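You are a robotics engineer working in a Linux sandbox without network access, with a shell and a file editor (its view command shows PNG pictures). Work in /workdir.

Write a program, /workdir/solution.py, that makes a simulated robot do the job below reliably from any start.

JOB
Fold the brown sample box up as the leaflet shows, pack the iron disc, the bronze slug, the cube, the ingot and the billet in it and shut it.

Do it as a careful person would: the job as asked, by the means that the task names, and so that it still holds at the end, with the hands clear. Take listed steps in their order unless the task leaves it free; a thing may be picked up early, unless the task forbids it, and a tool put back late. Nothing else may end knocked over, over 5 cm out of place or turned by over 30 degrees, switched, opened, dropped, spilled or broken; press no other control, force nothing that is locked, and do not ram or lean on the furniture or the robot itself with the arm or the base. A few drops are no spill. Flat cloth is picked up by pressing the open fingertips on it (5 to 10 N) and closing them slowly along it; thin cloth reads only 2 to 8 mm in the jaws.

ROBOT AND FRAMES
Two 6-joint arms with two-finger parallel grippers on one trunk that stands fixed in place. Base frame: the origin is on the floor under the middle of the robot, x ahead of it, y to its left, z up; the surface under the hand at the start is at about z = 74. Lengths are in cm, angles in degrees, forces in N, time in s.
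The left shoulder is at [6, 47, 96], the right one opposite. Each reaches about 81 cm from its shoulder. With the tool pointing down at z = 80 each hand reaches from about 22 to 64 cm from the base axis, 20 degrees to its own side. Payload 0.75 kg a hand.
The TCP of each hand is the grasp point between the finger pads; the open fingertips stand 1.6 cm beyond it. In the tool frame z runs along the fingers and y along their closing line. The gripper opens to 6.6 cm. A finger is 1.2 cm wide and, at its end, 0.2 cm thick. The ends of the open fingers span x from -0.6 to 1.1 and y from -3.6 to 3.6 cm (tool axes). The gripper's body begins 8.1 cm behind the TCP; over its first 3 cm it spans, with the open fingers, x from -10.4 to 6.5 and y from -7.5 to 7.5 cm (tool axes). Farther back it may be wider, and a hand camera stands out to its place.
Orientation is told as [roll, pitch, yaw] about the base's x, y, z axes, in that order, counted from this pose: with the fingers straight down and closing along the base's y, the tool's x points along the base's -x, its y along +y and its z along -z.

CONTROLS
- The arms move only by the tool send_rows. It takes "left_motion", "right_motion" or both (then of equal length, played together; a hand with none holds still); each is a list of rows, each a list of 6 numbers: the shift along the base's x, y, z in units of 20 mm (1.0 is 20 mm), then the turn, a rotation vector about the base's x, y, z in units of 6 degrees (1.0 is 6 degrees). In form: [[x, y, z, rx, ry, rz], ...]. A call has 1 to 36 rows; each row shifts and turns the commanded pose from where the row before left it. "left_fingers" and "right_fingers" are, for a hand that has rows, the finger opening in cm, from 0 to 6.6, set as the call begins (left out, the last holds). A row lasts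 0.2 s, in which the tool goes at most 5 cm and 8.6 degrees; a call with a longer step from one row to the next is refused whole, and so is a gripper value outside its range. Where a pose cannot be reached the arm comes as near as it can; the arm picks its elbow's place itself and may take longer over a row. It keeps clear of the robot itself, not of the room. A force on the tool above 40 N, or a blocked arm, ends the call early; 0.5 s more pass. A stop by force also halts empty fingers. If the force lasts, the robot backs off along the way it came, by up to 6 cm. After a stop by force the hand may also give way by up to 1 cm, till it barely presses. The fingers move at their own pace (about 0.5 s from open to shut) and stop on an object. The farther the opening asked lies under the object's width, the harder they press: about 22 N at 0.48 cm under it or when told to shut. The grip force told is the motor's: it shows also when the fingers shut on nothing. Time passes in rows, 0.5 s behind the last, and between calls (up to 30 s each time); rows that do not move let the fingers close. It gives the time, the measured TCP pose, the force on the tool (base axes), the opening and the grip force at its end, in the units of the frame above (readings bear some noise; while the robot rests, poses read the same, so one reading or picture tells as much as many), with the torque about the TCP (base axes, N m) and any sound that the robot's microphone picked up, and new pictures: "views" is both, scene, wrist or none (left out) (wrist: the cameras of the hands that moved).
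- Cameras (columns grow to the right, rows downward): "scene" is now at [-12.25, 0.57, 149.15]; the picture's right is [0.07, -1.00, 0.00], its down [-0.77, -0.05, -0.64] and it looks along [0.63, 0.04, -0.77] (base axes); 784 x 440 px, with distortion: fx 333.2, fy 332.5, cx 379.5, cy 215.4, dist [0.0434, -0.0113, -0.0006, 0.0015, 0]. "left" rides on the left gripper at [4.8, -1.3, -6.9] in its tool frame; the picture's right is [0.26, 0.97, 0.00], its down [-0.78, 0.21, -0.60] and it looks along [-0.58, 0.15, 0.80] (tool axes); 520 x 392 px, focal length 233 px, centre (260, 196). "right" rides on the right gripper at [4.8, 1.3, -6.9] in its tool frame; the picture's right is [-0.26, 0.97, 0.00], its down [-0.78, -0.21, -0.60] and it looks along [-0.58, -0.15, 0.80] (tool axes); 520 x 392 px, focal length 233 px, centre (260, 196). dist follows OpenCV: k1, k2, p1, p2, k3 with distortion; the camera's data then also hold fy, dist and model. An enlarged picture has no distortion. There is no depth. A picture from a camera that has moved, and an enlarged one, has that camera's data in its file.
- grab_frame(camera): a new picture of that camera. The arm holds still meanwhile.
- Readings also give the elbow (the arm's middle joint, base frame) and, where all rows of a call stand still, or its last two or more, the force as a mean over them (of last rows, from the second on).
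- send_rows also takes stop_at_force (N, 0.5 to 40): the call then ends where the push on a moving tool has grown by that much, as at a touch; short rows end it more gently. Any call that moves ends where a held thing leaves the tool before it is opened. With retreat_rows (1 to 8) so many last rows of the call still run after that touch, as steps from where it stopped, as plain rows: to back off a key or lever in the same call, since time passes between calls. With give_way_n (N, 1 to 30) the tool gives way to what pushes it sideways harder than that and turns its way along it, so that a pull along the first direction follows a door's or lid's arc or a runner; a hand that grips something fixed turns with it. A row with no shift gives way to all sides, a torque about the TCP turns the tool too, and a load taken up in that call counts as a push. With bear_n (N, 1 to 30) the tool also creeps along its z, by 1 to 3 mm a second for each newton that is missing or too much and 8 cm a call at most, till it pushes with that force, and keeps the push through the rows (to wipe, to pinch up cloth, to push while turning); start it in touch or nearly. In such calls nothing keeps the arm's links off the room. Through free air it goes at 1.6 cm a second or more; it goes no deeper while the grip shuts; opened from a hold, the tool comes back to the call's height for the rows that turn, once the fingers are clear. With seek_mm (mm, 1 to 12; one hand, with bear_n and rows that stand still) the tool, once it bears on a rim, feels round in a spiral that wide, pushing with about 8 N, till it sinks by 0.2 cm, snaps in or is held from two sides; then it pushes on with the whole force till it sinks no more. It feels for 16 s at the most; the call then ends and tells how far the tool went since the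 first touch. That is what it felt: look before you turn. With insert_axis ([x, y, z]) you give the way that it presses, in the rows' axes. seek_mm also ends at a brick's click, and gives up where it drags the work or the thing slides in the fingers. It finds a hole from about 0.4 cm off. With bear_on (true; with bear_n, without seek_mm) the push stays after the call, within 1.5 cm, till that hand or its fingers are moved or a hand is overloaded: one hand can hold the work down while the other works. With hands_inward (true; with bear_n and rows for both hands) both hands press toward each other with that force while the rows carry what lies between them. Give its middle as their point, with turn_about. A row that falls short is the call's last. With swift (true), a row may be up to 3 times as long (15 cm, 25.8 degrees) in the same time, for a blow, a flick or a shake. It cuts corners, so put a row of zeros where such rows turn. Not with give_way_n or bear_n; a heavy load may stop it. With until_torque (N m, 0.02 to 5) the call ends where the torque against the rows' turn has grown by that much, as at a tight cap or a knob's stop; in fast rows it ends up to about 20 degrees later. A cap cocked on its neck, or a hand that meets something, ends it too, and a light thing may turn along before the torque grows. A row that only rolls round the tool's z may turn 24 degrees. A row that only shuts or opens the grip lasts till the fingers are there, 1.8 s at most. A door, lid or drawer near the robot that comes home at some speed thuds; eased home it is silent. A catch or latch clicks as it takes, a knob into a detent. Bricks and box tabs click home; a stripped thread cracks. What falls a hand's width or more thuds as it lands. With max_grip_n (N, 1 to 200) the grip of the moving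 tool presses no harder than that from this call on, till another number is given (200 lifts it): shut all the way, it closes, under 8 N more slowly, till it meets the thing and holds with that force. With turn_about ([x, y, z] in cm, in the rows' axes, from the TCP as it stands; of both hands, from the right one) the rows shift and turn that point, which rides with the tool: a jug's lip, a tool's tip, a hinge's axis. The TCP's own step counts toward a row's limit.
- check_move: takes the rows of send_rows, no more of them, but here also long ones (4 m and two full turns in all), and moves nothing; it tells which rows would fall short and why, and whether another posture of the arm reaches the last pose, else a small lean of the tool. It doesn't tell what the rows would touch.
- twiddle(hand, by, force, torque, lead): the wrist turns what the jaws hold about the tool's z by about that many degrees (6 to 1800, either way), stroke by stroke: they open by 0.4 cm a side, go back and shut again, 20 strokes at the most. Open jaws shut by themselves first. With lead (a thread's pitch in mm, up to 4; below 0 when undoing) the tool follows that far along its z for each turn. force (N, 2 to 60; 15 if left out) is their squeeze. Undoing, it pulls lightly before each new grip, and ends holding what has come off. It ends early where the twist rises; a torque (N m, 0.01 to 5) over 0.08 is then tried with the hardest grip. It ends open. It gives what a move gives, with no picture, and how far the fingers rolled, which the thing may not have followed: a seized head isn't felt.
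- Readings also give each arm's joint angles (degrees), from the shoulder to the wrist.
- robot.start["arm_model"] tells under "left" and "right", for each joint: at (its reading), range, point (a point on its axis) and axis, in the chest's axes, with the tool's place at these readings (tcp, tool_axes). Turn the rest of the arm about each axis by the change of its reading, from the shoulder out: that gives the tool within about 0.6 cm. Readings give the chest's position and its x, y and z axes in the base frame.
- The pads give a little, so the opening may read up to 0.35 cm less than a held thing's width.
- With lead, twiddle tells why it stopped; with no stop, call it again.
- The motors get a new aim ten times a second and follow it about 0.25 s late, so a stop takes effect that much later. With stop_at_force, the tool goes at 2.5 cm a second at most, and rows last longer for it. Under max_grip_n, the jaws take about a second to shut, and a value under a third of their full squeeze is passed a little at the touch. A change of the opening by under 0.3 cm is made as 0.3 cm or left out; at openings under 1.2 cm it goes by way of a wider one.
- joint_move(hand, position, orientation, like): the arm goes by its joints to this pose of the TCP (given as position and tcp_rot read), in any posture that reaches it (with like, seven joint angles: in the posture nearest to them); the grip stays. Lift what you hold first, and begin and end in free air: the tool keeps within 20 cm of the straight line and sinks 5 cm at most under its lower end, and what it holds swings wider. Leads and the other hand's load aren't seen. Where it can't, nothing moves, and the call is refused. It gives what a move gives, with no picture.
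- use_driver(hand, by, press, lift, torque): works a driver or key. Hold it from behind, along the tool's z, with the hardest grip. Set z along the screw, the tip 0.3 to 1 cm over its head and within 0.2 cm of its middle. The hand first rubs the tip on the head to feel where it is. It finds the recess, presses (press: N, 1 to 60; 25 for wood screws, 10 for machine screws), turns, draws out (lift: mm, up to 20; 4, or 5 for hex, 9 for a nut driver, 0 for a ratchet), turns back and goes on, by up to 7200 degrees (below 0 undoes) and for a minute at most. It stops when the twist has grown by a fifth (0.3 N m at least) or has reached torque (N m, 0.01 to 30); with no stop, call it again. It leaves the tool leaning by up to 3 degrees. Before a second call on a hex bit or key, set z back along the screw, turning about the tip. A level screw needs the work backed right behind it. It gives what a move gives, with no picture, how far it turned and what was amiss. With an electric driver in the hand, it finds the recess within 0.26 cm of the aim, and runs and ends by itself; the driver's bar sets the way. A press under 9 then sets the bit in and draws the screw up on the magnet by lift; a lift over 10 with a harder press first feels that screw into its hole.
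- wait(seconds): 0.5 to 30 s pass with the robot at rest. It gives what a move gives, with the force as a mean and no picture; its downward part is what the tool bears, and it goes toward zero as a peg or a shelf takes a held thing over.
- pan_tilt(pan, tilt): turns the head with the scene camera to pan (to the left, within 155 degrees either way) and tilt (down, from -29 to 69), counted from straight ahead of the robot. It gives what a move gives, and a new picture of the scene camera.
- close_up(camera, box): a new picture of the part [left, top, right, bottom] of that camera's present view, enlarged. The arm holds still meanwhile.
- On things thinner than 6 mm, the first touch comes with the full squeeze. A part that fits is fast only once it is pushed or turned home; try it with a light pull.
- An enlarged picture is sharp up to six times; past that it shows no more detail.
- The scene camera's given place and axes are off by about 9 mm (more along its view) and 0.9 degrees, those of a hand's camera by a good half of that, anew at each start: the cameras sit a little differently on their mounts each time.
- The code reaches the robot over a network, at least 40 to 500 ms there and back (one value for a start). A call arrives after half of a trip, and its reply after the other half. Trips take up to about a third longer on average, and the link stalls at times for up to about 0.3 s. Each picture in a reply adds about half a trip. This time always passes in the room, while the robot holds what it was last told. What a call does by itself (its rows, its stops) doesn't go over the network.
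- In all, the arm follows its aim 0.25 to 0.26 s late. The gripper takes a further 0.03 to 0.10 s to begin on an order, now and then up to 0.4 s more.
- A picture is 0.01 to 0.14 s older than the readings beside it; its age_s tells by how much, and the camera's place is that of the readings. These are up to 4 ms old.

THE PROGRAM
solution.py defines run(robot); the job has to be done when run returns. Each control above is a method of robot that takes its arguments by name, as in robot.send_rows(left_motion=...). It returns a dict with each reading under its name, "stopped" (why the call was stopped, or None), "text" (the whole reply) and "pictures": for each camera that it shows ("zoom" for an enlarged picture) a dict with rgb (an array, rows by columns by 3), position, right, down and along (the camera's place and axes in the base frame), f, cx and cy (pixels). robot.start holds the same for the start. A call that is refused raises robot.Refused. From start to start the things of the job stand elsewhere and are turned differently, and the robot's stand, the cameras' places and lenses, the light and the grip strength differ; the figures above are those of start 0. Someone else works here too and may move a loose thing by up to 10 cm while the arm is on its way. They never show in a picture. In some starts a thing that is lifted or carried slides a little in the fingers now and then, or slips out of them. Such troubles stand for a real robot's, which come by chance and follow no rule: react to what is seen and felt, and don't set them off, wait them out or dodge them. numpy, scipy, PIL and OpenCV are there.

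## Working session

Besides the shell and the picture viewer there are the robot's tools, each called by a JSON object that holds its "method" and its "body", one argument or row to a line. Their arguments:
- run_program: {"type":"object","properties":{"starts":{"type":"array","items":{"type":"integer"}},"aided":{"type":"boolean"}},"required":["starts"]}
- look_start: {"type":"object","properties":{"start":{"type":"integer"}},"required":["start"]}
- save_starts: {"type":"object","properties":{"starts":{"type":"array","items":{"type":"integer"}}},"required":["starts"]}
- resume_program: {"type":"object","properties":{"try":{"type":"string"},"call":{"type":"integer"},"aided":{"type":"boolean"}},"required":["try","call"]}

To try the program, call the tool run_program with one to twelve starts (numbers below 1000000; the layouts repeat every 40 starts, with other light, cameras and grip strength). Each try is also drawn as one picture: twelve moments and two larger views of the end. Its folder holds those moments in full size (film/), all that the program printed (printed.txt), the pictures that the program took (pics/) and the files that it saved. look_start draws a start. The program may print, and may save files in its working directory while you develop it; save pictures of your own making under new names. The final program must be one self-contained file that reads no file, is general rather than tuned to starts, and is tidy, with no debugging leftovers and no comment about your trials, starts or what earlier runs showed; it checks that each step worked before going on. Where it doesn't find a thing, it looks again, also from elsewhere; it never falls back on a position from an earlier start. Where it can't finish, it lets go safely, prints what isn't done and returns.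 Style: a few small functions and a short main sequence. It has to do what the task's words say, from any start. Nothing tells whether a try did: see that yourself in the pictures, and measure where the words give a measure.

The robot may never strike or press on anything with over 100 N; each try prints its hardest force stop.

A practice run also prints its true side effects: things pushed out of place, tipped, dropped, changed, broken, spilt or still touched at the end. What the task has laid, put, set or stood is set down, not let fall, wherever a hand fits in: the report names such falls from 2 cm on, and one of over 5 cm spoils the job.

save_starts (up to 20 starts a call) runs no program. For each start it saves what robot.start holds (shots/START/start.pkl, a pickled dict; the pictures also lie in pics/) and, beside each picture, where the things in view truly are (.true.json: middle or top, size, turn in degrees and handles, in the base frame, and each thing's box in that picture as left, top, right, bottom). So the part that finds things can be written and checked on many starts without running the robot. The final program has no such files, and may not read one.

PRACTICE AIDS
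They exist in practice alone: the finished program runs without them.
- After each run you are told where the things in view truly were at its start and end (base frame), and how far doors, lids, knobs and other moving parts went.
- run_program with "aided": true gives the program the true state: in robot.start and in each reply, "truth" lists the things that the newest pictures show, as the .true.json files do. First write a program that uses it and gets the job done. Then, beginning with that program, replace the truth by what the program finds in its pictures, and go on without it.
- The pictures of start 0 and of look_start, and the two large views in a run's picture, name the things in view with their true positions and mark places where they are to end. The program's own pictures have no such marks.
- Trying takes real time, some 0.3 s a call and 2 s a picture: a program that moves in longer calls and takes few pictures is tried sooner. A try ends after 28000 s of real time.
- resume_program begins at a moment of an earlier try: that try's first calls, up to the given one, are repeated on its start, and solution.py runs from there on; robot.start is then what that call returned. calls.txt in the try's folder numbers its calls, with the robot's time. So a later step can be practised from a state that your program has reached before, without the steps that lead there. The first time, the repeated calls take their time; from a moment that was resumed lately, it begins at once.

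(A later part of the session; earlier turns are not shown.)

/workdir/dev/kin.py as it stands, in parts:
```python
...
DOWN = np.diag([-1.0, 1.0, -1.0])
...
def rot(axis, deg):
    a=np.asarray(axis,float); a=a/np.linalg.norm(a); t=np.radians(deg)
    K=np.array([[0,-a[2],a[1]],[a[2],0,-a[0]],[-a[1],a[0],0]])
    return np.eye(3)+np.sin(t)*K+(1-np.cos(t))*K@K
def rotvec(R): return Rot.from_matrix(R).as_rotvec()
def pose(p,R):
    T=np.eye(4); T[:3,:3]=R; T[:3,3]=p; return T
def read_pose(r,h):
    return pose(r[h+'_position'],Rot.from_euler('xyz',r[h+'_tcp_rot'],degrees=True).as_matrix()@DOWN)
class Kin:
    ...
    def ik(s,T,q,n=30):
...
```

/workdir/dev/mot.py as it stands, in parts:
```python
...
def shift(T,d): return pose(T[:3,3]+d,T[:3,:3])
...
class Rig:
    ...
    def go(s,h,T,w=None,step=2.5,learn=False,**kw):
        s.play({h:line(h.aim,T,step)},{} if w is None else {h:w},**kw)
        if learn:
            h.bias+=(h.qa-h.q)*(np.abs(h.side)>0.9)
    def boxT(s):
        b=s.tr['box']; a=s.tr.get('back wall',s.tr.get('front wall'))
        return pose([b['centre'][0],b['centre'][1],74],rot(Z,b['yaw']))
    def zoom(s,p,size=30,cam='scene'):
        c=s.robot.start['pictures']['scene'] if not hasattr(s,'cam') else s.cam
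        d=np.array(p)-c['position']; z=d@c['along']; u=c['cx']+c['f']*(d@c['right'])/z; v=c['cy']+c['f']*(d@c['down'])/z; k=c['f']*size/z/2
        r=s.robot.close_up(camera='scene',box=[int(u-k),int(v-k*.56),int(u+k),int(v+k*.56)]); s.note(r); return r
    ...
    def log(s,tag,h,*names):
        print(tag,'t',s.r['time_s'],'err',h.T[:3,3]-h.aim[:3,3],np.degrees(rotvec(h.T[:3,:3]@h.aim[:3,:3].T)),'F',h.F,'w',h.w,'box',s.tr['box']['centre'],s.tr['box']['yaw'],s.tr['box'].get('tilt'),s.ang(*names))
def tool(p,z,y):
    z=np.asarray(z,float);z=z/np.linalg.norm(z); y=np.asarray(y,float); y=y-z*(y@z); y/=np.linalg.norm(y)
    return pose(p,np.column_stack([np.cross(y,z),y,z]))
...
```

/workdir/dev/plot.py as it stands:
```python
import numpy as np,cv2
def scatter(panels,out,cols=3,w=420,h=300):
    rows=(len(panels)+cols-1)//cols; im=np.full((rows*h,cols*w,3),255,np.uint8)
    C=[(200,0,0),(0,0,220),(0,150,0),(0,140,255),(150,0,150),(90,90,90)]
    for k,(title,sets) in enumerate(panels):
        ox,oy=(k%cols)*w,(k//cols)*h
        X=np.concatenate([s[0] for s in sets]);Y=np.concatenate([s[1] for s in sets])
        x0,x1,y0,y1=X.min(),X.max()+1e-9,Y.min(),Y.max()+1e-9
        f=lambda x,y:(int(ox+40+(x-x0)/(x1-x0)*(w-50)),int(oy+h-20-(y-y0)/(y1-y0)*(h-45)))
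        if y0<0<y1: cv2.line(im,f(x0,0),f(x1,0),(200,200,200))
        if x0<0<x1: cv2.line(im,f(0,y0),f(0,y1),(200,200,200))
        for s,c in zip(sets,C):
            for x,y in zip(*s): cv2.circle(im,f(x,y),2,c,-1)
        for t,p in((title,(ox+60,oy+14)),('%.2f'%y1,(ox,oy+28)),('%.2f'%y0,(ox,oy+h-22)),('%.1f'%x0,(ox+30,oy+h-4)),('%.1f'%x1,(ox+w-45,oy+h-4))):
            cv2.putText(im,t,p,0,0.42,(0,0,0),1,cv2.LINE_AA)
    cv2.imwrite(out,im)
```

View /workdir/pics/a.png

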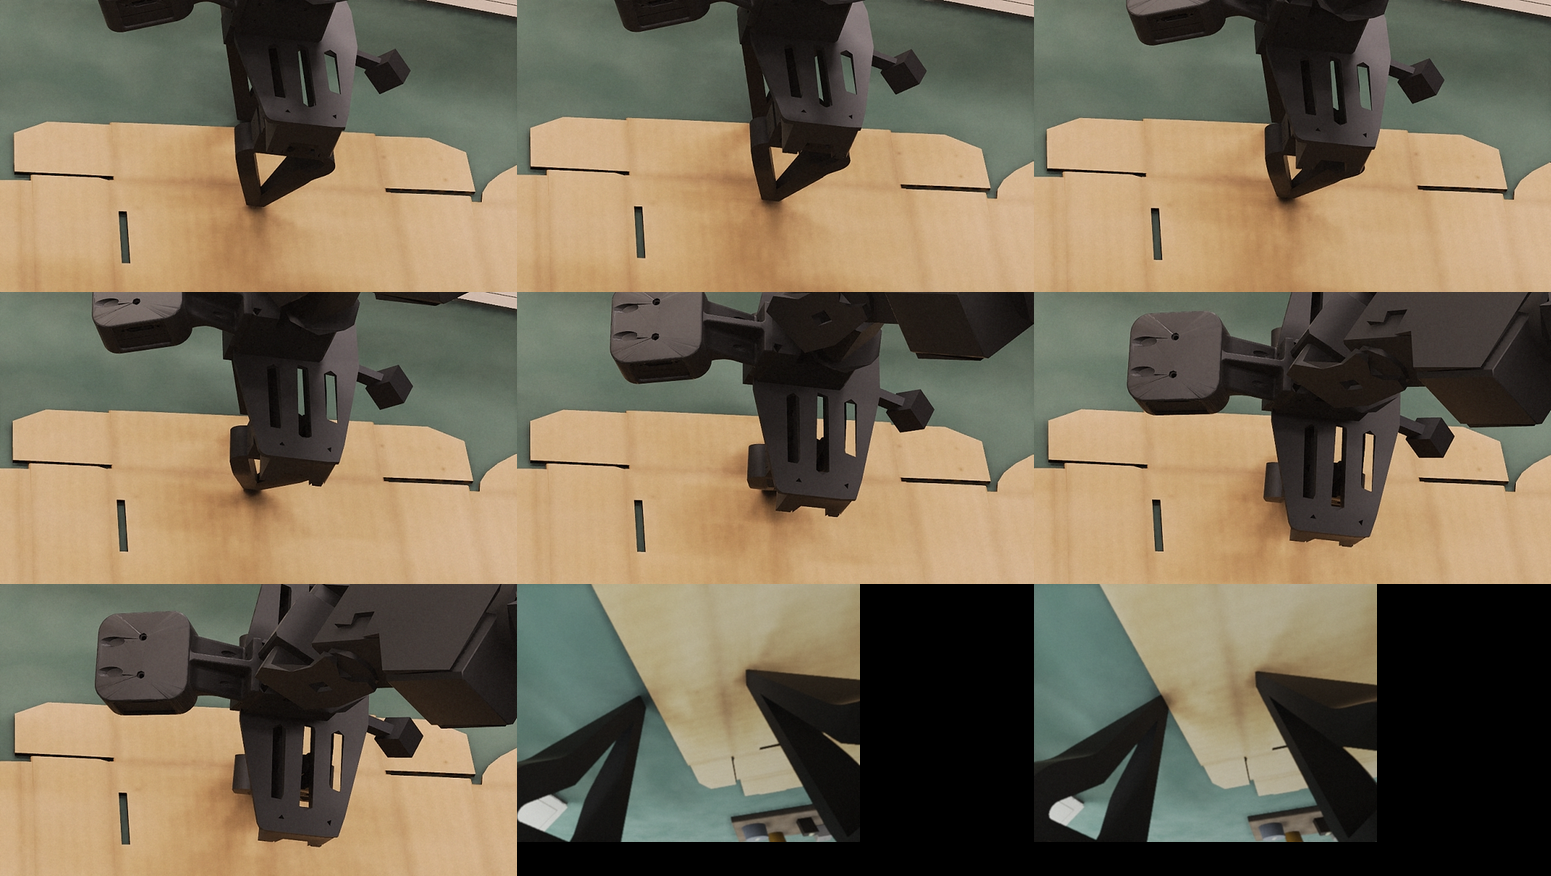

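```bash
cd /workdir && cat > solution.py <<'E'
import sys; sys.path.insert(0,'/workdir/dev')
from mot import *
def run(robot):
    g=Rig(robot); R=g.R; B=g.boxT(); rng=np.random.default_rng(2); log=[]
    W=lambda *p:(B@np.r_[p,1])[:3]
    k=0
    while k<40:
        a=rng.uniform(0,6.3)
        Rm=rot([np.cos(a),np.sin(a),0],rng.uniform(0,50))@rot(Z,rng.uniform(-110,110))@DOWN
        c=W(rng.uniform(-6,6),rng.uniform(-8,20),0)
        view=Rm@np.array([-.35,0,.93])
        if view[2]>-.6: continue
        T=pose(c-view*rng.uniform(13,20),Rm)
        q,e=R.kin.ik(T,R.qa,60)
        if e>.05 or abs(q[4])<20 or q[4]>115 or abs(q[5])>150 or T[0,3]<28 or T[0,3]>52 or T[1,3]>-10 or (T@[0,0,-20,1])[0]<20 or abs(q[3])>100: continue
        g.go(R,T,views='wrist'); k+=1
        log.append({k:v for k,v in g.r.items()}); log[-1]['side']=R.side.copy()
    pickle.dump(({k:v for k,v in robot.start.items()},log,g.tr),open('log.pkl','wb'))
E
cat > dev/vis.py <<'E'
import cv2
from kin import *
CARD=0.27
def mirror(pts): return pts+[(-x,y) for x,y in pts[::-1]]
HALF=[(3.35,-17.55),(3.5,-17.87),(6.6,-17.87),(6.75,-17.55),(8.57,-17.55),(8.82,-13.34),(8.82,-12.68),(9.2,-12.68),(9.2,-7.85),(9.45,-7.85),(9.45,-13.62),(12.43,-13.62),(13.43,-11.65),(13.43,-7.85),(13.63,-7.85),(13.63,7.85),(13.43,7.85),(13.43,11.05),(12.43,13.0),(9.45,13.0),(9.45,7.85),(9.12,7.85),(9.12,12.65),(8.75,12.65),(8.75,13.25),(9.4,13.4),(10.2,14.0),(11.1,15.0),(12.35,17.25),(12.35,25.75),(8.75,27.15),(8.75,27.87),(8.2,27.87),(7.05,31.5)]
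OUTLINE=np.array(mirror(HALF))
SLOTS=[np.array([(a,-7.68),(a,-7.25),(b,-7.25),(b,-7.68)]) for a,b in((3.15,6.87),(-6.87,-3.15))]
def cam_pose(c): return pose(c['position'],Rot.from_matrix(np.column_stack([c['right'],c['down'],c['along']])).as_matrix())
def project(c,C,P):
    Q=(P-C[:3,3])@C[:3,:3]; z=np.maximum(Q[...,2],1e-3); x=Q[...,0]/z; y=Q[...,1]/z
    if c.get('dist') is not None:
        k1,k2,p1,p2,k3=c['dist']; r=np.minimum(x*x+y*y,3); s=1+r*(k1+r*(k2+r*k3))
        x,y=x*s+2*p1*x*y+p2*(r+2*x*x),y*s+p1*(r+2*y*y)+2*p2*x*y
    return np.stack([c['cx']+c['f']*x,c['cy']+c.get('fy',c['f'])*y],-1)
def apply(T,P): return np.asarray(P)@T[:3,:3].T+T[:3,3]
def nudge(T,v): return T@pose(v[:3],Rot.from_rotvec(np.radians(v[3:6])).as_matrix())
def sample(img,uv):
    sh=uv.shape[:-1]; m=uv.reshape(-1,sh[-1],2).astype(np.float32)
    return cv2.remap(img,m,None,cv2.INTER_LINEAR,borderMode=cv2.BORDER_REPLICATE).reshape(sh+img.shape[2:])
def flat_edges(step=0.35):
    P=[];N=[];I=[]
    for k,poly in enumerate([OUTLINE]+SLOTS):
        for i,(a,b) in enumerate(zip(poly,np.roll(poly,-1,0))):
            L=np.linalg.norm(b-a); d=(b-a)/L
            if L<.6 or (9.1<abs(a[0])<9.5 and abs(d[0])<.01): continue
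            n=int(L/step)
            for t in (np.arange(n)+.5)/n:
                if min(t,1-t)*L>.15: P.append(np.r_[a+(b-a)*t,CARD]); N.append([d[1],-d[0],0]); I.append(k*100+i)
    return np.array(P),np.array(N),np.array(I)
def fit_flat(c,C,ranges=(30,16,8,4,3),dbg=None):
    """C: camera pose in the box frame"""
    P0,N0,I0=flat_edges(); rgb=c['rgb'].astype(np.float32); h,w=rgb.shape[:2]
    red=cv2.GaussianBlur(rgb[...,0],(0,0),.7)
    dark=cv2.morphologyEx((rgb.max(2)<55).astype(np.uint8),cv2.MORPH_OPEN,np.ones((7,7)))
    dark=cv2.dilate(dark,np.ones((9,9))).astype(np.float32)
    C0=C.copy(); x=np.zeros(6)
    for r in ranges:
        C=nudge(C0,x); uv=project(c,C,P0); z=(P0-C[:3,3])@C[:3,2]
        ok=(z>3)&(uv[:,0]>3)&(uv[:,0]<w-4)&(uv[:,1]>3)&(uv[:,1]<h-4)
        if r>5: ok&=I0<100
        P,N,uv,I=P0[ok],N0[ok],uv[ok],I0[ok]
        if len(P)<20: return None
        t=project(c,C,P+np.cross(N,[0,0,.05]))-uv; n=np.c_[t[:,1],-t[:,0]]; n/=np.linalg.norm(n,axis=1)[:,None]
        n*=np.sign(((project(c,C,P+.05*N)-uv)*n).sum(1))[:,None]
        s=np.arange(-r,r+.1,.5); pts=uv[:,None]+s[None,:,None]*n[:,None]
        pr=sample(red,pts); g=(pr[:,:-2]-pr[:,2:])*(sample(dark,pts)[:,1:-1]<.1)
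        k=np.clip(g.argmax(1),1,g.shape[1]-2); i=np.arange(len(k)); a,b,cc=g[i,k-1],g[i,k],g[i,k+1]
        off=s[k+1]+.25*np.clip((a-cc)/np.minimum(a-2*b+cc,-1e-3),-1,1); good=(b>8)&(a>0)&(cc>0)
        tgt=uv+off[:,None]*n; P,n,tgt,I=P[good],n[good],tgt[good],I[good]
        f=lambda x:((project(c,nudge(C0,x),P)-tgt)*n).sum(1)
        for it in range(8):
            e=f(x); J=np.array([(f(x+d*1e-3)-e)/1e-3 for d in np.eye(6)]).T
            wt=1/(1+(e/max(.5,r/2*.6**it))**2); H=J.T@(J*wt[:,None])+np.eye(6)*.05
            x=x-np.linalg.solve(H,J.T@(wt*e)+.05*x)
    C=nudge(C0,x); e=f(x)
    if dbg is not None:
        im=c['rgb'][...,::-1].copy()
        for p,ee in zip(project(c,C,P),e): cv2.circle(im,tuple(np.round(p).astype(int).tolist()),1,(255,0,0) if abs(ee)<1 else (0,0,255),-1)
        dbg.append(im)
    return C,np.linalg.inv(H),(np.abs(e)<1).sum(),np.median(np.abs(e)),e,I,P
E
```

```text
(no output)
```

{"method": "run_program", "body": {
  "starts": [0,4,10],
  "aided": true
}}

```text
start 0: the program ran to its end; ended at 141 s after 40 calls; force stops 0; side effects: none; picture: runs/006_start0/film.png
truly, at the start (base frame, cm): brown sample box middle [40.3, -19.9, 74.1], turned -179.0 degrees; iron disc middle [47.8, 10.4, 75.9], turned -101.0 degrees; brown sample box inside top [40.3, -20.1, 74.3], turned -179.0 degrees; bronze slug middle [43.4, 18.3, 75.9], turned -94.0 degrees; cube middle [39.4, 10.2, 76.0], turned -87.0 degrees; ingot middle [35.0, 18.1, 75.9], turned -80.0 degrees; billet middle [31.0, 10.0, 75.9], turned -73.0 degrees; round robin board middle [39.2, 14.2, 74.5], turned -89.0 degrees; brown sample box inner wall middle [40.1, -4.4, 74.1], turned to 0.0 degrees (shut 90.0, open 0.0); brown sample box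 right side middle [28.9, -20.1, 74.1], turned to 0.0 degrees (shut 90.0, open 0.0); brown sample box right front ear middle [28.7, -9.4, 74.1], turned to -0.0 degrees (shut 90.0, open 0.0); brown sample box wall top middle [40.1, -6.9, 74.1], turned to -0.0 degrees (shut 90.0, open 0.0); brown sample box front wall middle [40.1, -9.5, 74.1], turned to -0.0 degrees (shut 90.0, open 0.0); brown sample box right back ear middle [29.0, -30.5, 74.1], turned to 0.0 degrees (shut 90.0, open 0.0); brown sample box back wall middle [40.4, -30.4, 74.1], turned to -0.0 degrees (shut 90.0, open 0.0); brown sample box left side middle [51.7, -19.8, 74.1], turned to 0.0 degrees (shut 90.0, open 0.0)
truly, at the end (base frame, cm): brown sample box middle [40.3, -19.9, 74.1], turned -179.0 degrees; iron disc middle [47.8, 10.4, 75.9], turned -101.0 degrees; brown sample box inside top [40.3, -20.1, 74.3], turned -179.0 degrees; bronze slug middle [43.4, 18.3, 75.9], turned -94.0 degrees; cube middle [39.4, 10.2, 76.0], turned -87.0 degrees; ingot middle [35.0, 18.1, 75.9], turned -80.0 degrees; billet middle [31.0, 10.0, 75.9], turned -73.0 degrees; brown sample box right side middle [28.9, -20.1, 74.1], turned to 0.0 degrees (shut 90.0, open 0.0); brown sample box right front ear middle [28.7, -9.4, 74.1], turned to -0.0 degrees (shut 90.0, open 0.0); brown sample box front wall middle [40.1, -9.5, 74.1], turned to -0.0 degrees (shut 90.0, open 0.0); brown sample box right back ear middle [29.0, -30.5, 74.1], turned to 0.0 degrees (shut 90.0, open 0.0); brown sample box wall top middle [40.1, -6.9, 74.1], turned to -0.0 degrees (shut 90.0, open 0.0); brown sample box back wall middle [40.4, -30.4, 74.1], turned to -0.0 degrees (shut 90.0, open 0.0); brown sample box inner wall middle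 [40.1, -4.4, 74.1], turned to 0.0 degrees (shut 90.0, open 0.0); brown sample box left side middle [51.7, -19.8, 74.1], turned to 0.0 degrees (shut 90.0, open 0.0); round robin board middle [39.2, 14.2, 74.5], turned -89.0 degrees
truly, parts that move: brown sample box inner wall turns from 90 (shut) to 0 (open) degrees: 0 at the start, 0 to 0 on the way, 0 at the end; brown sample box right side turns from 90 (shut) to 0 (open) degrees: 0 at the start, 0 to 0 on the way, 0 at the end; brown sample box right front ear turns from 90 (shut) to 0 (open) degrees: -0 at the start, -0 to -0 on the way, -0 at the end; brown sample box wall top turns from 90 (shut) to 0 (open) degrees: -0 at the start, -0 to -0 on the way, -0 at the end; brown sample box front wall turns from 90 (shut) to 0 (open) degrees: -0 at the start, -0 to -0 on the way, -0 at the end; brown sample box right back ear turns from 90 (shut) to 0 (open) degrees: 0 at the start, 0 to 0 on the way, 0 at the end; brown sample box back wall turns from 90 (shut) to 0 (open) degrees: -0 at the start, -0 to -0 on the way, -0 at the end; brown sample box left side turns from 90 (shut) to 0 (open) degrees: 0 at the start, 0 to 0 on the way, 0 at the end

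start 4: the program ran to its end; ended at 143 s after 40 calls; force stops 0; side effects: none; picture: runs/006_start4/film.png
truly, at the start (base frame, cm): brown sample box middle [45.2, -17.6, 74.1], turned 174.0 degrees; iron disc middle [44.6, 26.7, 75.9], turned 35.0 degrees; brown sample box inside top [45.1, -17.7, 74.3], turned 174.0 degrees; bronze slug middle [42.1, 18.0, 75.9], turned 42.0 degrees; cube middle [50.7, 21.0, 76.0], turned 49.0 degrees; ingot middle [48.2, 12.3, 75.9], turned 56.0 degrees; billet middle [56.8, 15.2, 75.9], turned 63.0 degrees; brown sample box right side middle [33.8, -16.4, 74.1], turned to 0.0 degrees (shut 90.0, open 0.0); brown sample box right front ear middle [34.9, -5.8, 74.1], turned to -0.0 degrees (shut 90.0, open 0.0); brown sample box front wall middle [46.2, -7.2, 74.1], turned to -0.0 degrees (shut 90.0, open 0.0); brown sample box wall top middle [46.5, -4.6, 74.1], turned to -0.0 degrees (shut 90.0, open 0.0); brown sample box right back ear middle [32.8, -26.7, 74.1], turned to 0.0 degrees (shut 90.0, open 0.0); brown sample box inner wall middle [46.8, -2.1, 74.1], turned to 0.0 degrees (shut 90.0, open 0.0); brown sample box back wall middle [44.1, -27.9, 74.1], turned to -0.0 degrees (shut 90.0, open 0.0); round robin board middle [48.0, 18.0, 74.5], turned 47.0 degrees; brown sample box left side middle [56.5, -18.7, 74.1], turned to 0.0 degrees (shut 90.0, open 0.0)
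truly, at the end (base frame, cm): brown sample box middle [45.2, -17.6, 74.1], turned 174.0 degrees; iron disc middle [44.6, 26.7, 75.9], turned 35.0 degrees; brown sample box inside top [45.1, -17.7, 74.3], turned 174.0 degrees; bronze slug middle [42.1, 18.0, 75.9], turned 42.0 degrees; cube middle [50.7, 21.0, 76.0], turned 49.0 degrees; ingot middle [48.2, 12.3, 75.9], turned 56.0 degrees; billet middle [56.8, 15.2, 75.9], turned 63.0 degrees; brown sample box back wall middle [44.1, -27.9, 74.1], turned to -0.0 degrees (shut 90.0, open 0.0); brown sample box right back ear middle [32.8, -26.7, 74.1], turned to 0.0 degrees (shut 90.0, open 0.0); brown sample box right side middle [33.8, -16.4, 74.1], turned to 0.0 degrees (shut 90.0, open 0.0); brown sample box lid middle [43.1, -37.8, 74.1], turned to 0.0 degrees (shut 90.0, open 0.0); brown sample box right lid wing middle [32.7, -37.0, 74.1], turned to 0.0 degrees (shut 90.0, open 0.0); brown sample box left back ear middle [55.4, -29.0, 74.1], turned to 0.0 degrees (shut 90.0, open 0.0); brown sample box left side middle [56.5, -18.7, 74.1], turned to 0.0 degrees (shut 90.0, open 0.0); brown sample box left lid wing middle [53.4, -39.2, 74.1], turned to 0.0 degrees (shut 90.0, open 0.0); brown sample box front wall middle [46.2, -7.2, 74.1], turned to -0.0 degrees (shut 90.0, open 0.0)
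truly, parts that move: brown sample box right side turns from 90 (shut) to 0 (open) degrees: 0 at the start, 0 to 0 on the way, 0 at the end; brown sample box right front ear turns from 90 (shut) to 0 (open) degrees: -0 at the start, -0 to -0 on the way, -0 at the end; brown sample box front wall turns from 90 (shut) to 0 (open) degrees: -0 at the start, -0 to -0 on the way, -0 at the end; brown sample box wall top turns from 90 (shut) to 0 (open) degrees: -0 at the start, -0 to -0 on the way, -0 at the end; brown sample box right back ear turns from 90 (shut) to 0 (open) degrees: 0 at the start, 0 to 0 on the way, 0 at the end; brown sample box inner wall turns from 90 (shut) to 0 (open) degrees: 0 at the start, 0 to 0 on the way, 0 at the end; brown sample box back wall turns from 90 (shut) to 0 (open) degrees: -0 at the start, -0 to -0 on the way, -0 at the end; brown sample box left side turns from 90 (shut) to 0 (open) degrees: 0 at the start, 0 to 0 on the way, 0 at the end

start 10: the program ran to its end; ended at 135 s after 40 calls; force stops 0; side effects: none; picture: runs/006_start10/film.png
truly, at the start (base frame, cm): brown sample box middle [39.1, -37.9, 74.1], turned -178.0 degrees; iron disc middle [50.8, 11.4, 75.9], turned -26.0 degrees; brown sample box inside top [39.1, -38.1, 74.3], turned -178.0 degrees; bronze slug middle [42.0, 9.3, 75.9], turned -19.0 degrees; cube middle [48.7, 3.3, 76.0], turned -12.0 degrees; ingot middle [39.9, 1.2, 75.9], turned -5.0 degrees; billet middle [46.6, -4.9, 75.9], turned 2.0 degrees; round robin board middle [44.8, 4.2, 74.5], turned -14.0 degrees; brown sample box front wall middle [38.8, -27.5, 74.1], turned to -0.0 degrees (shut 90.0, open 0.0); brown sample box wall top middle [38.7,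 -24.9, 74.1], turned to -0.0 degrees (shut 90.0, open 0.0); brown sample box left front ear middle [50.2, -26.9, 74.1], turned to -0.0 degrees (shut 90.0, open 0.0); brown sample box inner wall middle [38.6, -22.4, 74.1], turned to 0.0 degrees (shut 90.0, open 0.0); brown sample box left side middle [50.6, -37.5, 74.1], turned to 0.0 degrees (shut 90.0, open 0.0); brown sample box right front ear middle [27.4, -27.6, 74.1], turned to -0.0 degrees (shut 90.0, open 0.0); brown sample box right side middle [27.7, -38.3, 74.1], turned to 0.0 degrees (shut 90.0, open 0.0); brown sample box back wall middle [39.5, -48.3, 74.1], turned to -0.0 degrees (shut 90.0, open 0.0)
truly, at the end (base frame, cm): brown sample box middle [39.1, -37.9, 74.1], turned -178.0 degrees; iron disc middle [50.8, 11.4, 75.9], turned -26.0 degrees; brown sample box inside top [39.1, -38.1, 74.3], turned -178.0 degrees; bronze slug middle [42.0, 9.3, 75.9], turned -19.0 degrees; cube middle [48.7, 3.3, 76.0], turned -12.0 degrees; ingot middle [39.9, 1.2, 75.9], turned -5.0 degrees; billet middle [46.6, -4.9, 75.9], turned 2.0 degrees; brown sample box back wall middle [39.5, -48.3, 74.1], turned to -0.0 degrees (shut 90.0, open 0.0); brown sample box right back ear middle [28.1, -48.6, 74.1], turned to 0.0 degrees (shut 90.0, open 0.0); brown sample box right side middle [27.7, -38.3, 74.1], turned to 0.0 degrees (shut 90.0, open 0.0); brown sample box lid middle [39.8, -58.2, 74.1], turned to 0.0 degrees (shut 90.0, open 0.0); brown sample box left back ear middle [50.9, -47.9, 74.1], turned to 0.0 degrees (shut 90.0, open 0.0); brown sample box left side middle [50.6, -37.5, 74.1], turned to 0.0 degrees (shut 90.0, open 0.0); brown sample box right lid wing middle [29.4, -58.9, 74.1], turned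 to 0.0 degrees (shut 90.0, open 0.0); brown sample box front wall middle [38.8, -27.5, 74.1], turned to -0.0 degrees (shut 90.0, open 0.0); brown sample box right front ear middle [27.4, -27.6, 74.1], turned to -0.0 degrees (shut 90.0, open 0.0)
truly, parts that move: brown sample box front wall turns from 90 (shut) to 0 (open) degrees: -0 at the start, -0 to -0 on the way, -0 at the end; brown sample box wall top turns from 90 (shut) to 0 (open) degrees: -0 at the start, -0 to -0 on the way, -0 at the end; brown sample box left front ear turns from 90 (shut) to 0 (open) degrees: -0 at the start, -0 to -0 on the way, -0 at the end; brown sample box inner wall turns from 90 (shut) to 0 (open) degrees: 0 at the start, 0 to 0 on the way, 0 at the end; brown sample box left side turns from 90 (shut) to 0 (open) degrees: 0 at the start, 0 to 0 on the way, 0 at the end; brown sample box right front ear turns from 90 (shut) to 0 (open) degrees: -0 at the start, -0 to -0 on the way, -0 at the end; brown sample box right side turns from 90 (shut) to 0 (open) degrees: 0 at the start, 0 to 0 on the way, 0 at the end; brown sample box back wall turns from 90 (shut) to 0 (open) degrees: -0 at the start, -0 to -0 on the way, -0 at the end
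```

```bash
cd /workdir && cat > dev/an4.py <<'E'
import sys,pickle,itertools; sys.path.insert(0,'dev')
from vis import *
np.set_printoptions(precision=2,suppress=True,linewidth=170)
def true_box(tr):
    P={'right side':(9.15,0),'left side':(-9.15,0),'front wall':(0,-8.16),'back wall':(0,8.16),'wall top':(0,-12.66),'inner wall':(0,-13.34),'lid':(0,12.66),'right front ear':(11.48,-7.82),'left front ear':(-11.48,-7.82),'right back ear':(11.48,7.82),'left back ear':(-11.48,7.82)}
    a=np.array([complex(*P[n]) for n in P if n in tr]); b=np.array([complex(*tr[n]['pivot'][:2]) for n in P if n in tr])
    r=np.sum((b-b.mean())*np.conj(a-a.mean())); r/=abs(r); o=b.mean()-r*a.mean()
    return pose([o.real,o.imag,74],rot([0,0,1],np.degrees(np.angle(r))))
if __name__=='__main__':
  out={}
  for s in (0,4,10):
    st,log,tr=pickle.load(open(f'runs/006_start{s}/log.pkl','rb')); B=true_box(tr); dbg=[]; out[s]=[]
    for r in log:
        c=r['pictures']['right']; C0=np.linalg.inv(B)@cam_pose(c)
        best=None
        for d in ([0,0],[3,0],[-3,0],[0,3],[0,-3]):
            db=[]; f=fit_flat(c,nudge(C0,np.r_[0,0,0,d,0]),dbg=db)
            if f and (best is None or f[2]>best[2]): best=f; bd=db
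        if best is None: continue
        dbg+=bd; C=B@best[0]; T=read_pose(r,'right'); M=np.linalg.inv(T)@cam_pose(c); Tt=C@np.linalg.inv(M)
        sd=np.sqrt(np.diag(best[1]))*.3
        if s==0: print(best[2],round(best[3],2),'dp(tool)',T[:3,:3].T@(Tt[:3,3]-T[:3,3]),'drot(tool)',np.degrees(rotvec(T[:3,:3].T@Tt[:3,:3])),'sd',sd[:3].max().round(2),sd[3:].max().round(2),np.array(r['right_joint angles'])[JOINTS].round())
        out[s].append(dict(C=C,T=T,M=M,cov=best[1],n=best[2],q=np.array(r['right_joint angles'])[JOINTS],side=r['side'],F=r['right_ft_force'],e=best[4],I=best[5],P=best[6],c={k:v for k,v in c.items() if k!='rgb'}))
    out[s]=(out[s],{k:v for k,v in st.items() if k!='pictures'},B)
    if s==0: cv2.imwrite('pics/a.png',np.vstack([np.hstack(dbg[i*3:i*3+3]) for i in range(2)]))
  pickle.dump(out,open('dev/cal.pkl','wb'))
E
python3 dev/an4.py
```

```text
238 0.1 dp(tool) [-0.22 -0.03 -0.15] drot(tool) [-2.7  -3.51 -1.14] sd 0.03 0.04 [ 15.  30.  78.   4.  89. -54.]
165 0.14 dp(tool) [ 0.06 -0.41 -0.02] drot(tool) [-0.65  3.31  0.61] sd 0.03 0.06 [ 36.  14. 110.   2.  58.  85.]
191 0.11 dp(tool) [ 0.47 -0.29  0.36] drot(tool) [-2.39  3.97 -1.39] sd 0.04 0.07 [ 39.  27.  93. -14.  90.  59.]
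155 0.11 dp(tool) [ 0.36 -0.27  0.16] drot(tool) [-1.76  3.51 -0.22] sd 0.06 0.1 [ 30.  10. 108.  -4.  72.  65.]
252 0.16 dp(tool) [-0.29  0.1  -0.52] drot(tool) [-4.12 -2.9  -2.72] sd 0.03 0.04 [  6.  40.  79.  18. 103. -35.]
204 0.16 dp(tool) [-0.    0.29  0.5 ] drot(tool) [-4.08 -1.99 -0.42] sd 0.03 0.05 [ 35.  15. 105. -25.  77. -36.]
279 0.12 dp(tool) [-0.36 -0.03  0.  ] drot(tool) [-3.31 -2.23  0.38] sd 0.03 0.05 [  7.  -1. 120.   3.  63. -39.]
178 0.18 dp(tool) [ 0.2  -0.3  -0.17] drot(tool) [-3.98  0.44 -0.48] sd 0.04 0.07 [37. 27. 80.  9. 78. 12.]
301 0.16 dp(tool) [-0.23  0.25 -0.34] drot(tool) [-4.38  0.25 -0.31] sd 0.02 0.03 [ 14.   7. 112.  22.  72.   8.]
221 0.16 dp(tool) [-0.1   0.   -0.26] drot(tool) [2.03 1.87 1.03] sd 0.02 0.05 [ 42.  22.  98.  13.  53. 142.]
243 0.2 dp(tool) [-0.32  0.02 -0.4 ] drot(tool) [-2.48  2.08  1.35] sd 0.02 0.05 [ 23.  12. 112.  26.  47.  47.]
204 0.07 dp(tool) [-0.21 -0.44 -0.02] drot(tool) [1.32 3.28 0.3 ] sd 0.03 0.05 [ 38.  27.  88.  -1.  66. 116.]
164 0.09 dp(tool) [0.34 0.04 0.33] drot(tool) [-3.59 -0.81  0.58] sd 0.04 0.08 [ 56.  20. 101. -14.  65. -28.]
226 0.1 dp(tool) [-0.06 -0.64  0.09] drot(tool) [0.78 3.2  0.43] sd 0.03 0.05 [ 48.  18. 101.  -6.  62. 105.]
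248 0.09 dp(tool) [-0.11 -1.07 -0.45] drot(tool) [ 3.16 -2.7   0.25] sd 0.02 0.04 [ -18.   25.  105.   34.   63. -139.]
142 0.15 dp(tool) [ 0.16 -0.73  0.24] drot(tool) [-1.87  2.39  1.13] sd 0.04 0.07 [ 50.  23. 102. -11.  52.  46.]
247 0.1 dp(tool) [-0.52  0.13 -0.26] drot(tool) [-1.58  1.33  1.84] sd 0.03 0.05 [ 24.  -8. 138.  39.  27.  57.]
196 0.09 dp(tool) [0.95 0.01 0.67] drot(tool) [-3.28  3.36 -0.13] sd 0.03 0.05 [ 58.  17. 128. -41.  71.  37.]
135 0.1 dp(tool) [ 0.3  -0.06 -0.1 ] drot(tool) [-2.38  3.82 -0.86] sd 0.07 0.13 [17. 23. 98.  4. 80. 60.]
156 0.12 dp(tool) [ 0.23 -0.14 -0.15] drot(tool) [0.57 3.77 0.71] sd 0.06 0.12 [ 14.  11. 116.   9.  58. 104.]
229 0.15 dp(tool) [ 0.47  0.05 -0.79] drot(tool) [ 0.06  4.23 -0.48] sd 0.04 0.08 [ 17.  27.  94.  37.  72. 102.]
206 0.2 dp(tool) [-0.03 -0.57 -0.02] drot(tool) [-1.66  1.71  1.62] sd 0.02 0.04 [ 44.   9. 116.   3.  44.  49.]
279 0.13 dp(tool) [-0.22  0.09 -0.37] drot(tool) [-4.39 -2.6  -2.95] sd 0.02 0.04 [ -5.  45.  68.  14. 107. -30.]
208 0.08 dp(tool) [-0.1  -0.31 -0.14] drot(tool) [0.55 3.47 0.57] sd 0.04 0.07 [ 32.   8. 106.   6.  61. 105.]
226 0.15 dp(tool) [-0.84  0.92 -0.6 ] drot(tool) [-3.97 -0.53  0.94] sd 0.02 0.05 [  2.   7. 144.  78.  48.  -7.]
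245 0.22 dp(tool) [-0.13 -0.39 -0.25] drot(tool) [-1.74  3.23  0.62] sd 0.02 0.03 [38. 29. 88.  9. 62. 66.]
222 0.09 dp(tool) [-0.24 -1.02  0.55] drot(tool) [2.56 2.33 0.12] sd 0.03 0.04 [ 63.  26.  98. -26.  68. 131.]
174 0.13 dp(tool) [-0.59 -0.31 -0.15] drot(tool) [-1.97 -3.05  1.19] sd 0.03 0.06 [-10.  -0. 130.  24.  50. -57.]
270 0.13 dp(tool) [-0.11 -0.38 -0.32] drot(tool) [ 0.6   3.92 -1.18] sd 0.03 0.05 [ 33.  36.  66.  11.  85. 107.]
159 0.12 dp(tool) [ 0.24 -0.33  0.12] drot(tool) [-2.25  3.57  0.36] sd 0.03 0.06 [ 34.  22. 102. -10.  68.  56.]
285 0.14 dp(tool) [-0.12 -0.49 -0.15] drot(tool) [ 1.23  3.77 -1.4 ] sd 0.02 0.03 [ 44.  43.  63.   7.  90. 113.]
204 0.17 dp(tool) [-0.37  0.51 -0.72] drot(tool) [-3.97  0.64  0.54] sd 0.02 0.04 [ 19.  19. 115.  46.  57.  19.]
224 0.14 dp(tool) [-0.1  -0.14  0.01] drot(tool) [-2.69 -3.79 -3.14] sd 0.02 0.03 [ 16.  54.  54.  -6. 114. -58.]
136 0.1 dp(tool) [ 0.35 -0.32  0.22] drot(tool) [-2.25  3.02  0.68] sd 0.05 0.09 [ 31.  12. 114. -13.  60.  51.]
188 0.14 dp(tool) [-0.01 -0.18 -0.06] drot(tool) [-2.63  1.85  1.18] sd 0.02 0.04 [ 25.   2. 123.   5.  51.  37.]
257 0.1 dp(tool) [-0.11 -0.73  0.14] drot(tool) [0.24 3.37 0.03] sd 0.02 0.04 [55. 27. 87. -3. 70. 97.]
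174 0.11 dp(tool) [ 0.11 -0.38 -0.07] drot(tool) [1.1  3.59 0.01] sd 0.04 0.07 [ 31.  17. 102.   4.  68. 113.]
198 0.14 dp(tool) [0.19 0.06 0.22] drot(tool) [-4.95  1.05 -1.85] sd 0.05 0.09 [ 32.  27.  94. -10.  95.  12.]
164 0.12 dp(tool) [-0.17 -1.31  0.49] drot(tool) [2.11 1.99 1.01] sd 0.03 0.05 [ 58.  10. 127. -37.  51. 125.]
193 0.11 dp(tool) [0.34 0.36 0.54] drot(tool) [-3.7  -0.98  0.2 ] sd 0.05 0.09 [ 60.  16. 100. -24.  72. -31.]
```

View /workdir/pics/a.png

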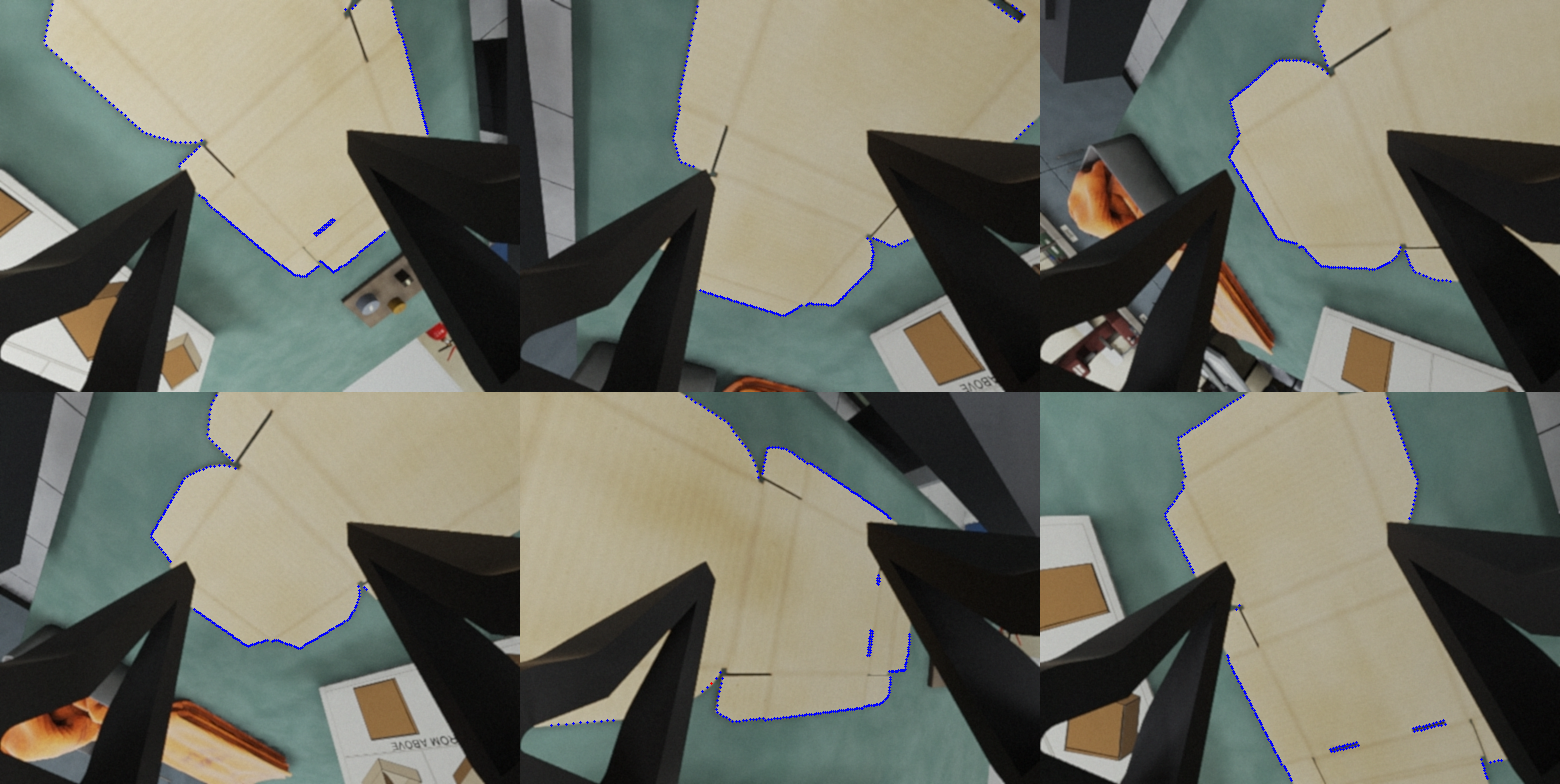

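```bash
cd /workdir && cat > dev/an5.py <<'E'
import sys,pickle; sys.path.insert(0,'dev')
from vis import *
from scipy.optimize import least_squares
np.set_printoptions(precision=2,suppress=True,linewidth=170)
D=pickle.load(open('dev/cal.pkl','rb'))
def grav(K,q):
    T,J,P=K.fk(q,True); w=P[4]
    pts=[((P[1]+P[2])/2,.8,1),(P[2]*.6+w*.4,.7,2),(w+T[:3,2]*6-T[:3,0]*.5,.9,5)]
    return np.array([sum(-m*9.81*np.cross(J[3:,j],p-P[j])[2]/100 for p,m,l in pts if j<=l) for j in range(6)])
for s,(L,st,B) in D.items():
    K=Kin(st,'right'); L=[l for l in L if l['n']>100]
    for l in L: l['q']=K.ik(l['T'],l['q'])[0]; l['g']=grav(K,l['q'])
    for name,mask in (('off+mount',[1,1,0,0,0,0]),('+sag',[1,1,1,0,0,0]),('+sag+side',[1,1,1,1,0,0]),('+sag+signg',[1,1,1,0,1,0]),('+sag+signg+base',[1,1,1,0,1,1]),('all',[1]*6)):
        m=np.repeat(mask,6)
        def res(x,fit=True):
            x=x*m; o=[]
            for l in L:
                q=l['q']+x[:6]+x[12:18]*l['g']+x[18:24]*l['side']+x[24:30]*np.tanh(l['g']/.05)
                Tm=nudge(np.eye(4),x[30:36])@K.fk(q); Tt=l['C']@np.linalg.inv(nudge(l['M'],x[6:12]))
                o.append(np.r_[Tt[:3,3]-Tm[:3,3],np.degrees(rotvec(Tt[:3,:3]@Tm[:3,:3].T))*.3])
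            return np.r_[np.ravel(o),x*.02] if fit else np.array(o)/[1,1,1,.3,.3,.3]
        x=least_squares(res,np.zeros(36)).x
        print(s,name,res(x,False).std(0))
        if name in('+sag','all'): print(x.reshape(6,6)[np.array(mask)>0])
E
python3 dev/an5.py
```

```text
0 off+mount [0.09 0.09 0.05 0.19 0.19 0.11]
0 +sag [0.09 0.09 0.05 0.18 0.17 0.14]
[[-1.61 -0.2  -0.03  3.91  0.38 -1.98]
 [-0.37  0.08  0.18  0.08  0.75 -0.54]
 [-0.    0.    0.05 -0.75  0.32 -1.04]]
0 +sag+side [0.09 0.08 0.05 0.18 0.18 0.12]
0 +sag+signg [0.09 0.09 0.05 0.18 0.17 0.14]
0 +sag+signg+base [0.05 0.05 0.03 0.1  0.11 0.13]
0 all [0.05 0.04 0.03 0.09 0.11 0.09]
[[-1.27  0.31  0.02  4.04  0.17 -1.19]
 [-0.38  0.09  0.09  0.16  0.94 -0.91]
 [-0.    0.    0.09  0.47  0.21  0.09]
 [-0.05 -0.03 -0.05 -0.03 -0.01 -0.08]
 [ 0.    0.31  0.02  0.01 -0.02  0.13]
 [ 1.69  0.34  0.14  0.4  -0.95  0.15]]
4 off+mount [0.06 0.09 0.05 0.18 0.14 0.28]
4 +sag [0.06 0.08 0.04 0.18 0.16 0.27]
[[-0.6  -0.5   0.06  2.07 -0.45  1.17]
 [-0.12 -0.15 -0.2  -0.24 -0.3   1.13]
 [ 0.    0.01  0.14  0.44  0.27 -2.98]]
4 +sag+side [0.06 0.06 0.05 0.16 0.15 0.21]
4 +sag+signg [0.06 0.08 0.04 0.18 0.16 0.27]
4 +sag+signg+base [0.06 0.08 0.04 0.18 0.14 0.27]
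4 all [0.06 0.06 0.04 0.15 0.14 0.21]
[[-0.59  0.21 -0.12  2.11 -0.54  1.25]
 [-0.13 -0.11 -0.28 -0.21 -0.31  1.06]
 [-0.   -0.01  0.17  0.52  0.31 -0.11]
 [-0.1  -0.04 -0.06 -0.11 -0.02 -0.15]
 [ 0.    0.21 -0.12 -0.01 -0.04 -0.03]
 [ 0.76  0.31  0.12  0.25 -0.53  0.07]]
10 off+mount [0.07 0.07 0.05 0.15 0.14 0.13]
10 +sag [0.07 0.07 0.04 0.14 0.15 0.13]
[[ 0.37  0.24 -0.28 -0.79  0.48 -0.05]
 [ 0.81 -0.07  0.87  0.09 -1.28  1.47]
 [ 0.   -0.03  0.05  0.22  0.01  1.12]]
10 +sag+side [0.07 0.06 0.04 0.14 0.16 0.13]
10 +sag+signg [0.07 0.07 0.04 0.14 0.15 0.13]
10 +sag+signg+base [0.07 0.05 0.04 0.13 0.15 0.13]
10 all [0.07 0.05 0.03 0.13 0.15 0.12]
[[ 0.06 -0.   -0.05 -0.8   0.37  0.77]
 [ 0.73 -0.07  0.8   0.1  -0.79  0.76]
 [ 0.   -0.    0.11  0.86 -0.16  0.1 ]
 [-0.03  0.01 -0.01 -0.02 -0.01 -0.06]
 [ 0.   -0.   -0.05 -0.03  0.02  0.14]
 [ 0.23  0.09 -0.04  0.04 -0.17  0.26]]
```

```bash
cd /workdir
cat > solution.py <<'E'
import sys; sys.path.insert(0,'/workdir/dev')
from mot import *
def run(robot):
    g=Rig(robot); R=g.R; log=[]
    c=robot.start['pictures']['scene']; p=np.array([38,-6,100.])
    g.go(g.L,shift(g.L.aim,[0,25,0]))
    v=p-c['position']; v/=np.linalg.norm(v)
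    z=np.array([0.1,1,0]); z=z-v*(z@v)
    for y,w in ((np.cross(z,v),6.6),(np.cross(z,v),0),(-v,0),(-v,6.6)):
        T=tool(p,z,y); print(R.kin.ik(T,R.qa,100))
        g.go(R,T,w=w); g.go(R,T,w=w,views='wrist')
        r=g.zoom(p-T[:3,2]*5,size=34); log.append(r); r=g.zoom(p-T[:3,2]*1,size=14); log.append(r)
    pickle.dump(log,open('log.pkl','wb'))
E
```

```text
(no output)
```

{"method": "run_program", "body": {
  "starts": [0],
  "aided": true
}}

```text
start 0: the program ran to its end; ended at 19 s after 17 calls; force stops 0; side effects: none; picture: runs/007_start0/film.png
truly, at the start (base frame, cm): brown sample box middle [40.3, -19.9, 74.1], turned -179.0 degrees; iron disc middle [47.8, 10.4, 75.9], turned -101.0 degrees; brown sample box inside top [40.3, -20.1, 74.3], turned -179.0 degrees; bronze slug middle [43.4, 18.3, 75.9], turned -94.0 degrees; cube middle [39.4, 10.2, 76.0], turned -87.0 degrees; ingot middle [35.0, 18.1, 75.9], turned -80.0 degrees; billet middle [31.0, 10.0, 75.9], turned -73.0 degrees; round robin board middle [39.2, 14.2, 74.5], turned -89.0 degrees; brown sample box inner wall middle [40.1, -4.4, 74.1], turned to 0.0 degrees (shut 90.0, open 0.0); brown sample box right side middle [28.9, -20.1, 74.1], turned to 0.0 degrees (shut 90.0, open 0.0); brown sample box right front ear middle [28.7, -9.4, 74.1], turned to -0.0 degrees (shut 90.0, open 0.0); brown sample box wall top middle [40.1, -6.9, 74.1], turned to -0.0 degrees (shut 90.0, open 0.0); brown sample box front wall middle [40.1, -9.5, 74.1], turned to -0.0 degrees (shut 90.0, open 0.0); brown sample box right back ear middle [29.0, -30.5, 74.1], turned to 0.0 degrees (shut 90.0, open 0.0); brown sample box back wall middle [40.4, -30.4, 74.1],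 turned to -0.0 degrees (shut 90.0, open 0.0); brown sample box left side middle [51.7, -19.8, 74.1], turned to 0.0 degrees (shut 90.0, open 0.0)
truly, at the end (base frame, cm): brown sample box middle [40.3, -19.9, 74.1], turned -179.0 degrees; iron disc middle [47.8, 10.4, 75.9], turned -101.0 degrees; brown sample box inside top [40.3, -20.1, 74.3], turned -179.0 degrees; bronze slug middle [43.4, 18.3, 75.9], turned -94.0 degrees; cube middle [39.4, 10.2, 76.0], turned -87.0 degrees; ingot middle [35.0, 18.1, 75.9], turned -80.0 degrees; billet middle [31.0, 10.0, 75.9], turned -73.0 degrees; brown sample box front wall middle [40.1, -9.5, 74.1], turned to -0.0 degrees (shut 90.0, open 0.0); brown sample box wall top middle [40.1, -6.9, 74.1], turned to -0.0 degrees (shut 90.0, open 0.0); brown sample box inner wall middle [40.1, -4.4, 74.1], turned to 0.0 degrees (shut 90.0, open 0.0); brown sample box right front ear middle [28.7, -9.4, 74.1], turned to -0.0 degrees (shut 90.0, open 0.0); brown sample box right side middle [28.9, -20.1, 74.1], turned to 0.0 degrees (shut 90.0, open 0.0); brown sample box left front ear middle [51.5, -9.1, 74.1], turned to -0.0 degrees (shut 90.0, open 0.0); brown sample box left side middle [51.7, -19.8, 74.1], turned to 0.0 degrees (shut 90.0, open 0.0); brown sample box back wall middle [40.4, -30.4, 74.1], turned to -0.0 degrees (shut 90.0, open 0.0); brown sample box right back ear middle [29.0, -30.5, 74.1], turned to 0.0 degrees (shut 90.0, open 0.0)
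truly, parts that move: brown sample box inner wall turns from 90 (shut) to 0 (open) degrees: 0 at the start, 0 to 0 on the way, 0 at the end; brown sample box right side turns from 90 (shut) to 0 (open) degrees: 0 at the start, 0 to 0 on the way, 0 at the end; brown sample box right front ear turns from 90 (shut) to 0 (open) degrees: -0 at the start, -0 to -0 on the way, -0 at the end; brown sample box wall top turns from 90 (shut) to 0 (open) degrees: -0 at the start, -0 to -0 on the way, -0 at the end; brown sample box front wall turns from 90 (shut) to 0 (open) degrees: -0 at the start, -0 to -0 on the way, -0 at the end; brown sample box right back ear turns from 90 (shut) to 0 (open) degrees: 0 at the start, 0 to 0 on the way, 0 at the end; brown sample box back wall turns from 90 (shut) to 0 (open) degrees: -0 at the start, -0 to -0 on the way, -0 at the end; brown sample box left side turns from 90 (shut) to 0 (open) degrees: 0 at the start, 0 to 0 on the way, 0 at the end
(array([ 35.48,  20.09, 116.63, -57.24, -61.89, -10.7 ]), np.float64(8.911781251980184e-05))
(array([ 35.48,  20.08, 116.63, -57.24, -61.89, -10.7 ]), np.float64(0.0004011380922378822))
(array([ 35.46,  20.09, 116.61, -57.32, -61.92,  79.35]), np.float64(2.475701772994018e-05))
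(array([ 35.46,  20.09, 116.61, -57.31, -61.92,  79.34]), np.float64(0.0026566873640060697))
```

```bash
cd /workdir && P=runs/007_start0/pics; python3 - <<'E'
import pickle,cv2,numpy as np,sys
sys.path.insert(0,'dev')
from vis import *
L=pickle.load(open('runs/007_start0/log.pkl','rb')); ims=[]
for r in L[:6]:
    c=r['pictures']['zoom']; im=(255*(c['rgb'][...,::-1]/255.)**.6).astype(np.uint8).copy(); ims.append(im)
    print(c['f'],np.linalg.norm(np.array([38,-6,100.])-c['position']))
cv2.imwrite('pics/a.png',np.vstack([np.hstack(ims[i*2:i*2+2]) for i in range(3)]))
E
```

```text
1598.8 70.59616561825437
3912.4 70.59616561825437
1598.8 70.59616561825437
3912.4 70.59616561825437
1598.8 70.59616561825437
3912.4 70.59616561825437
```

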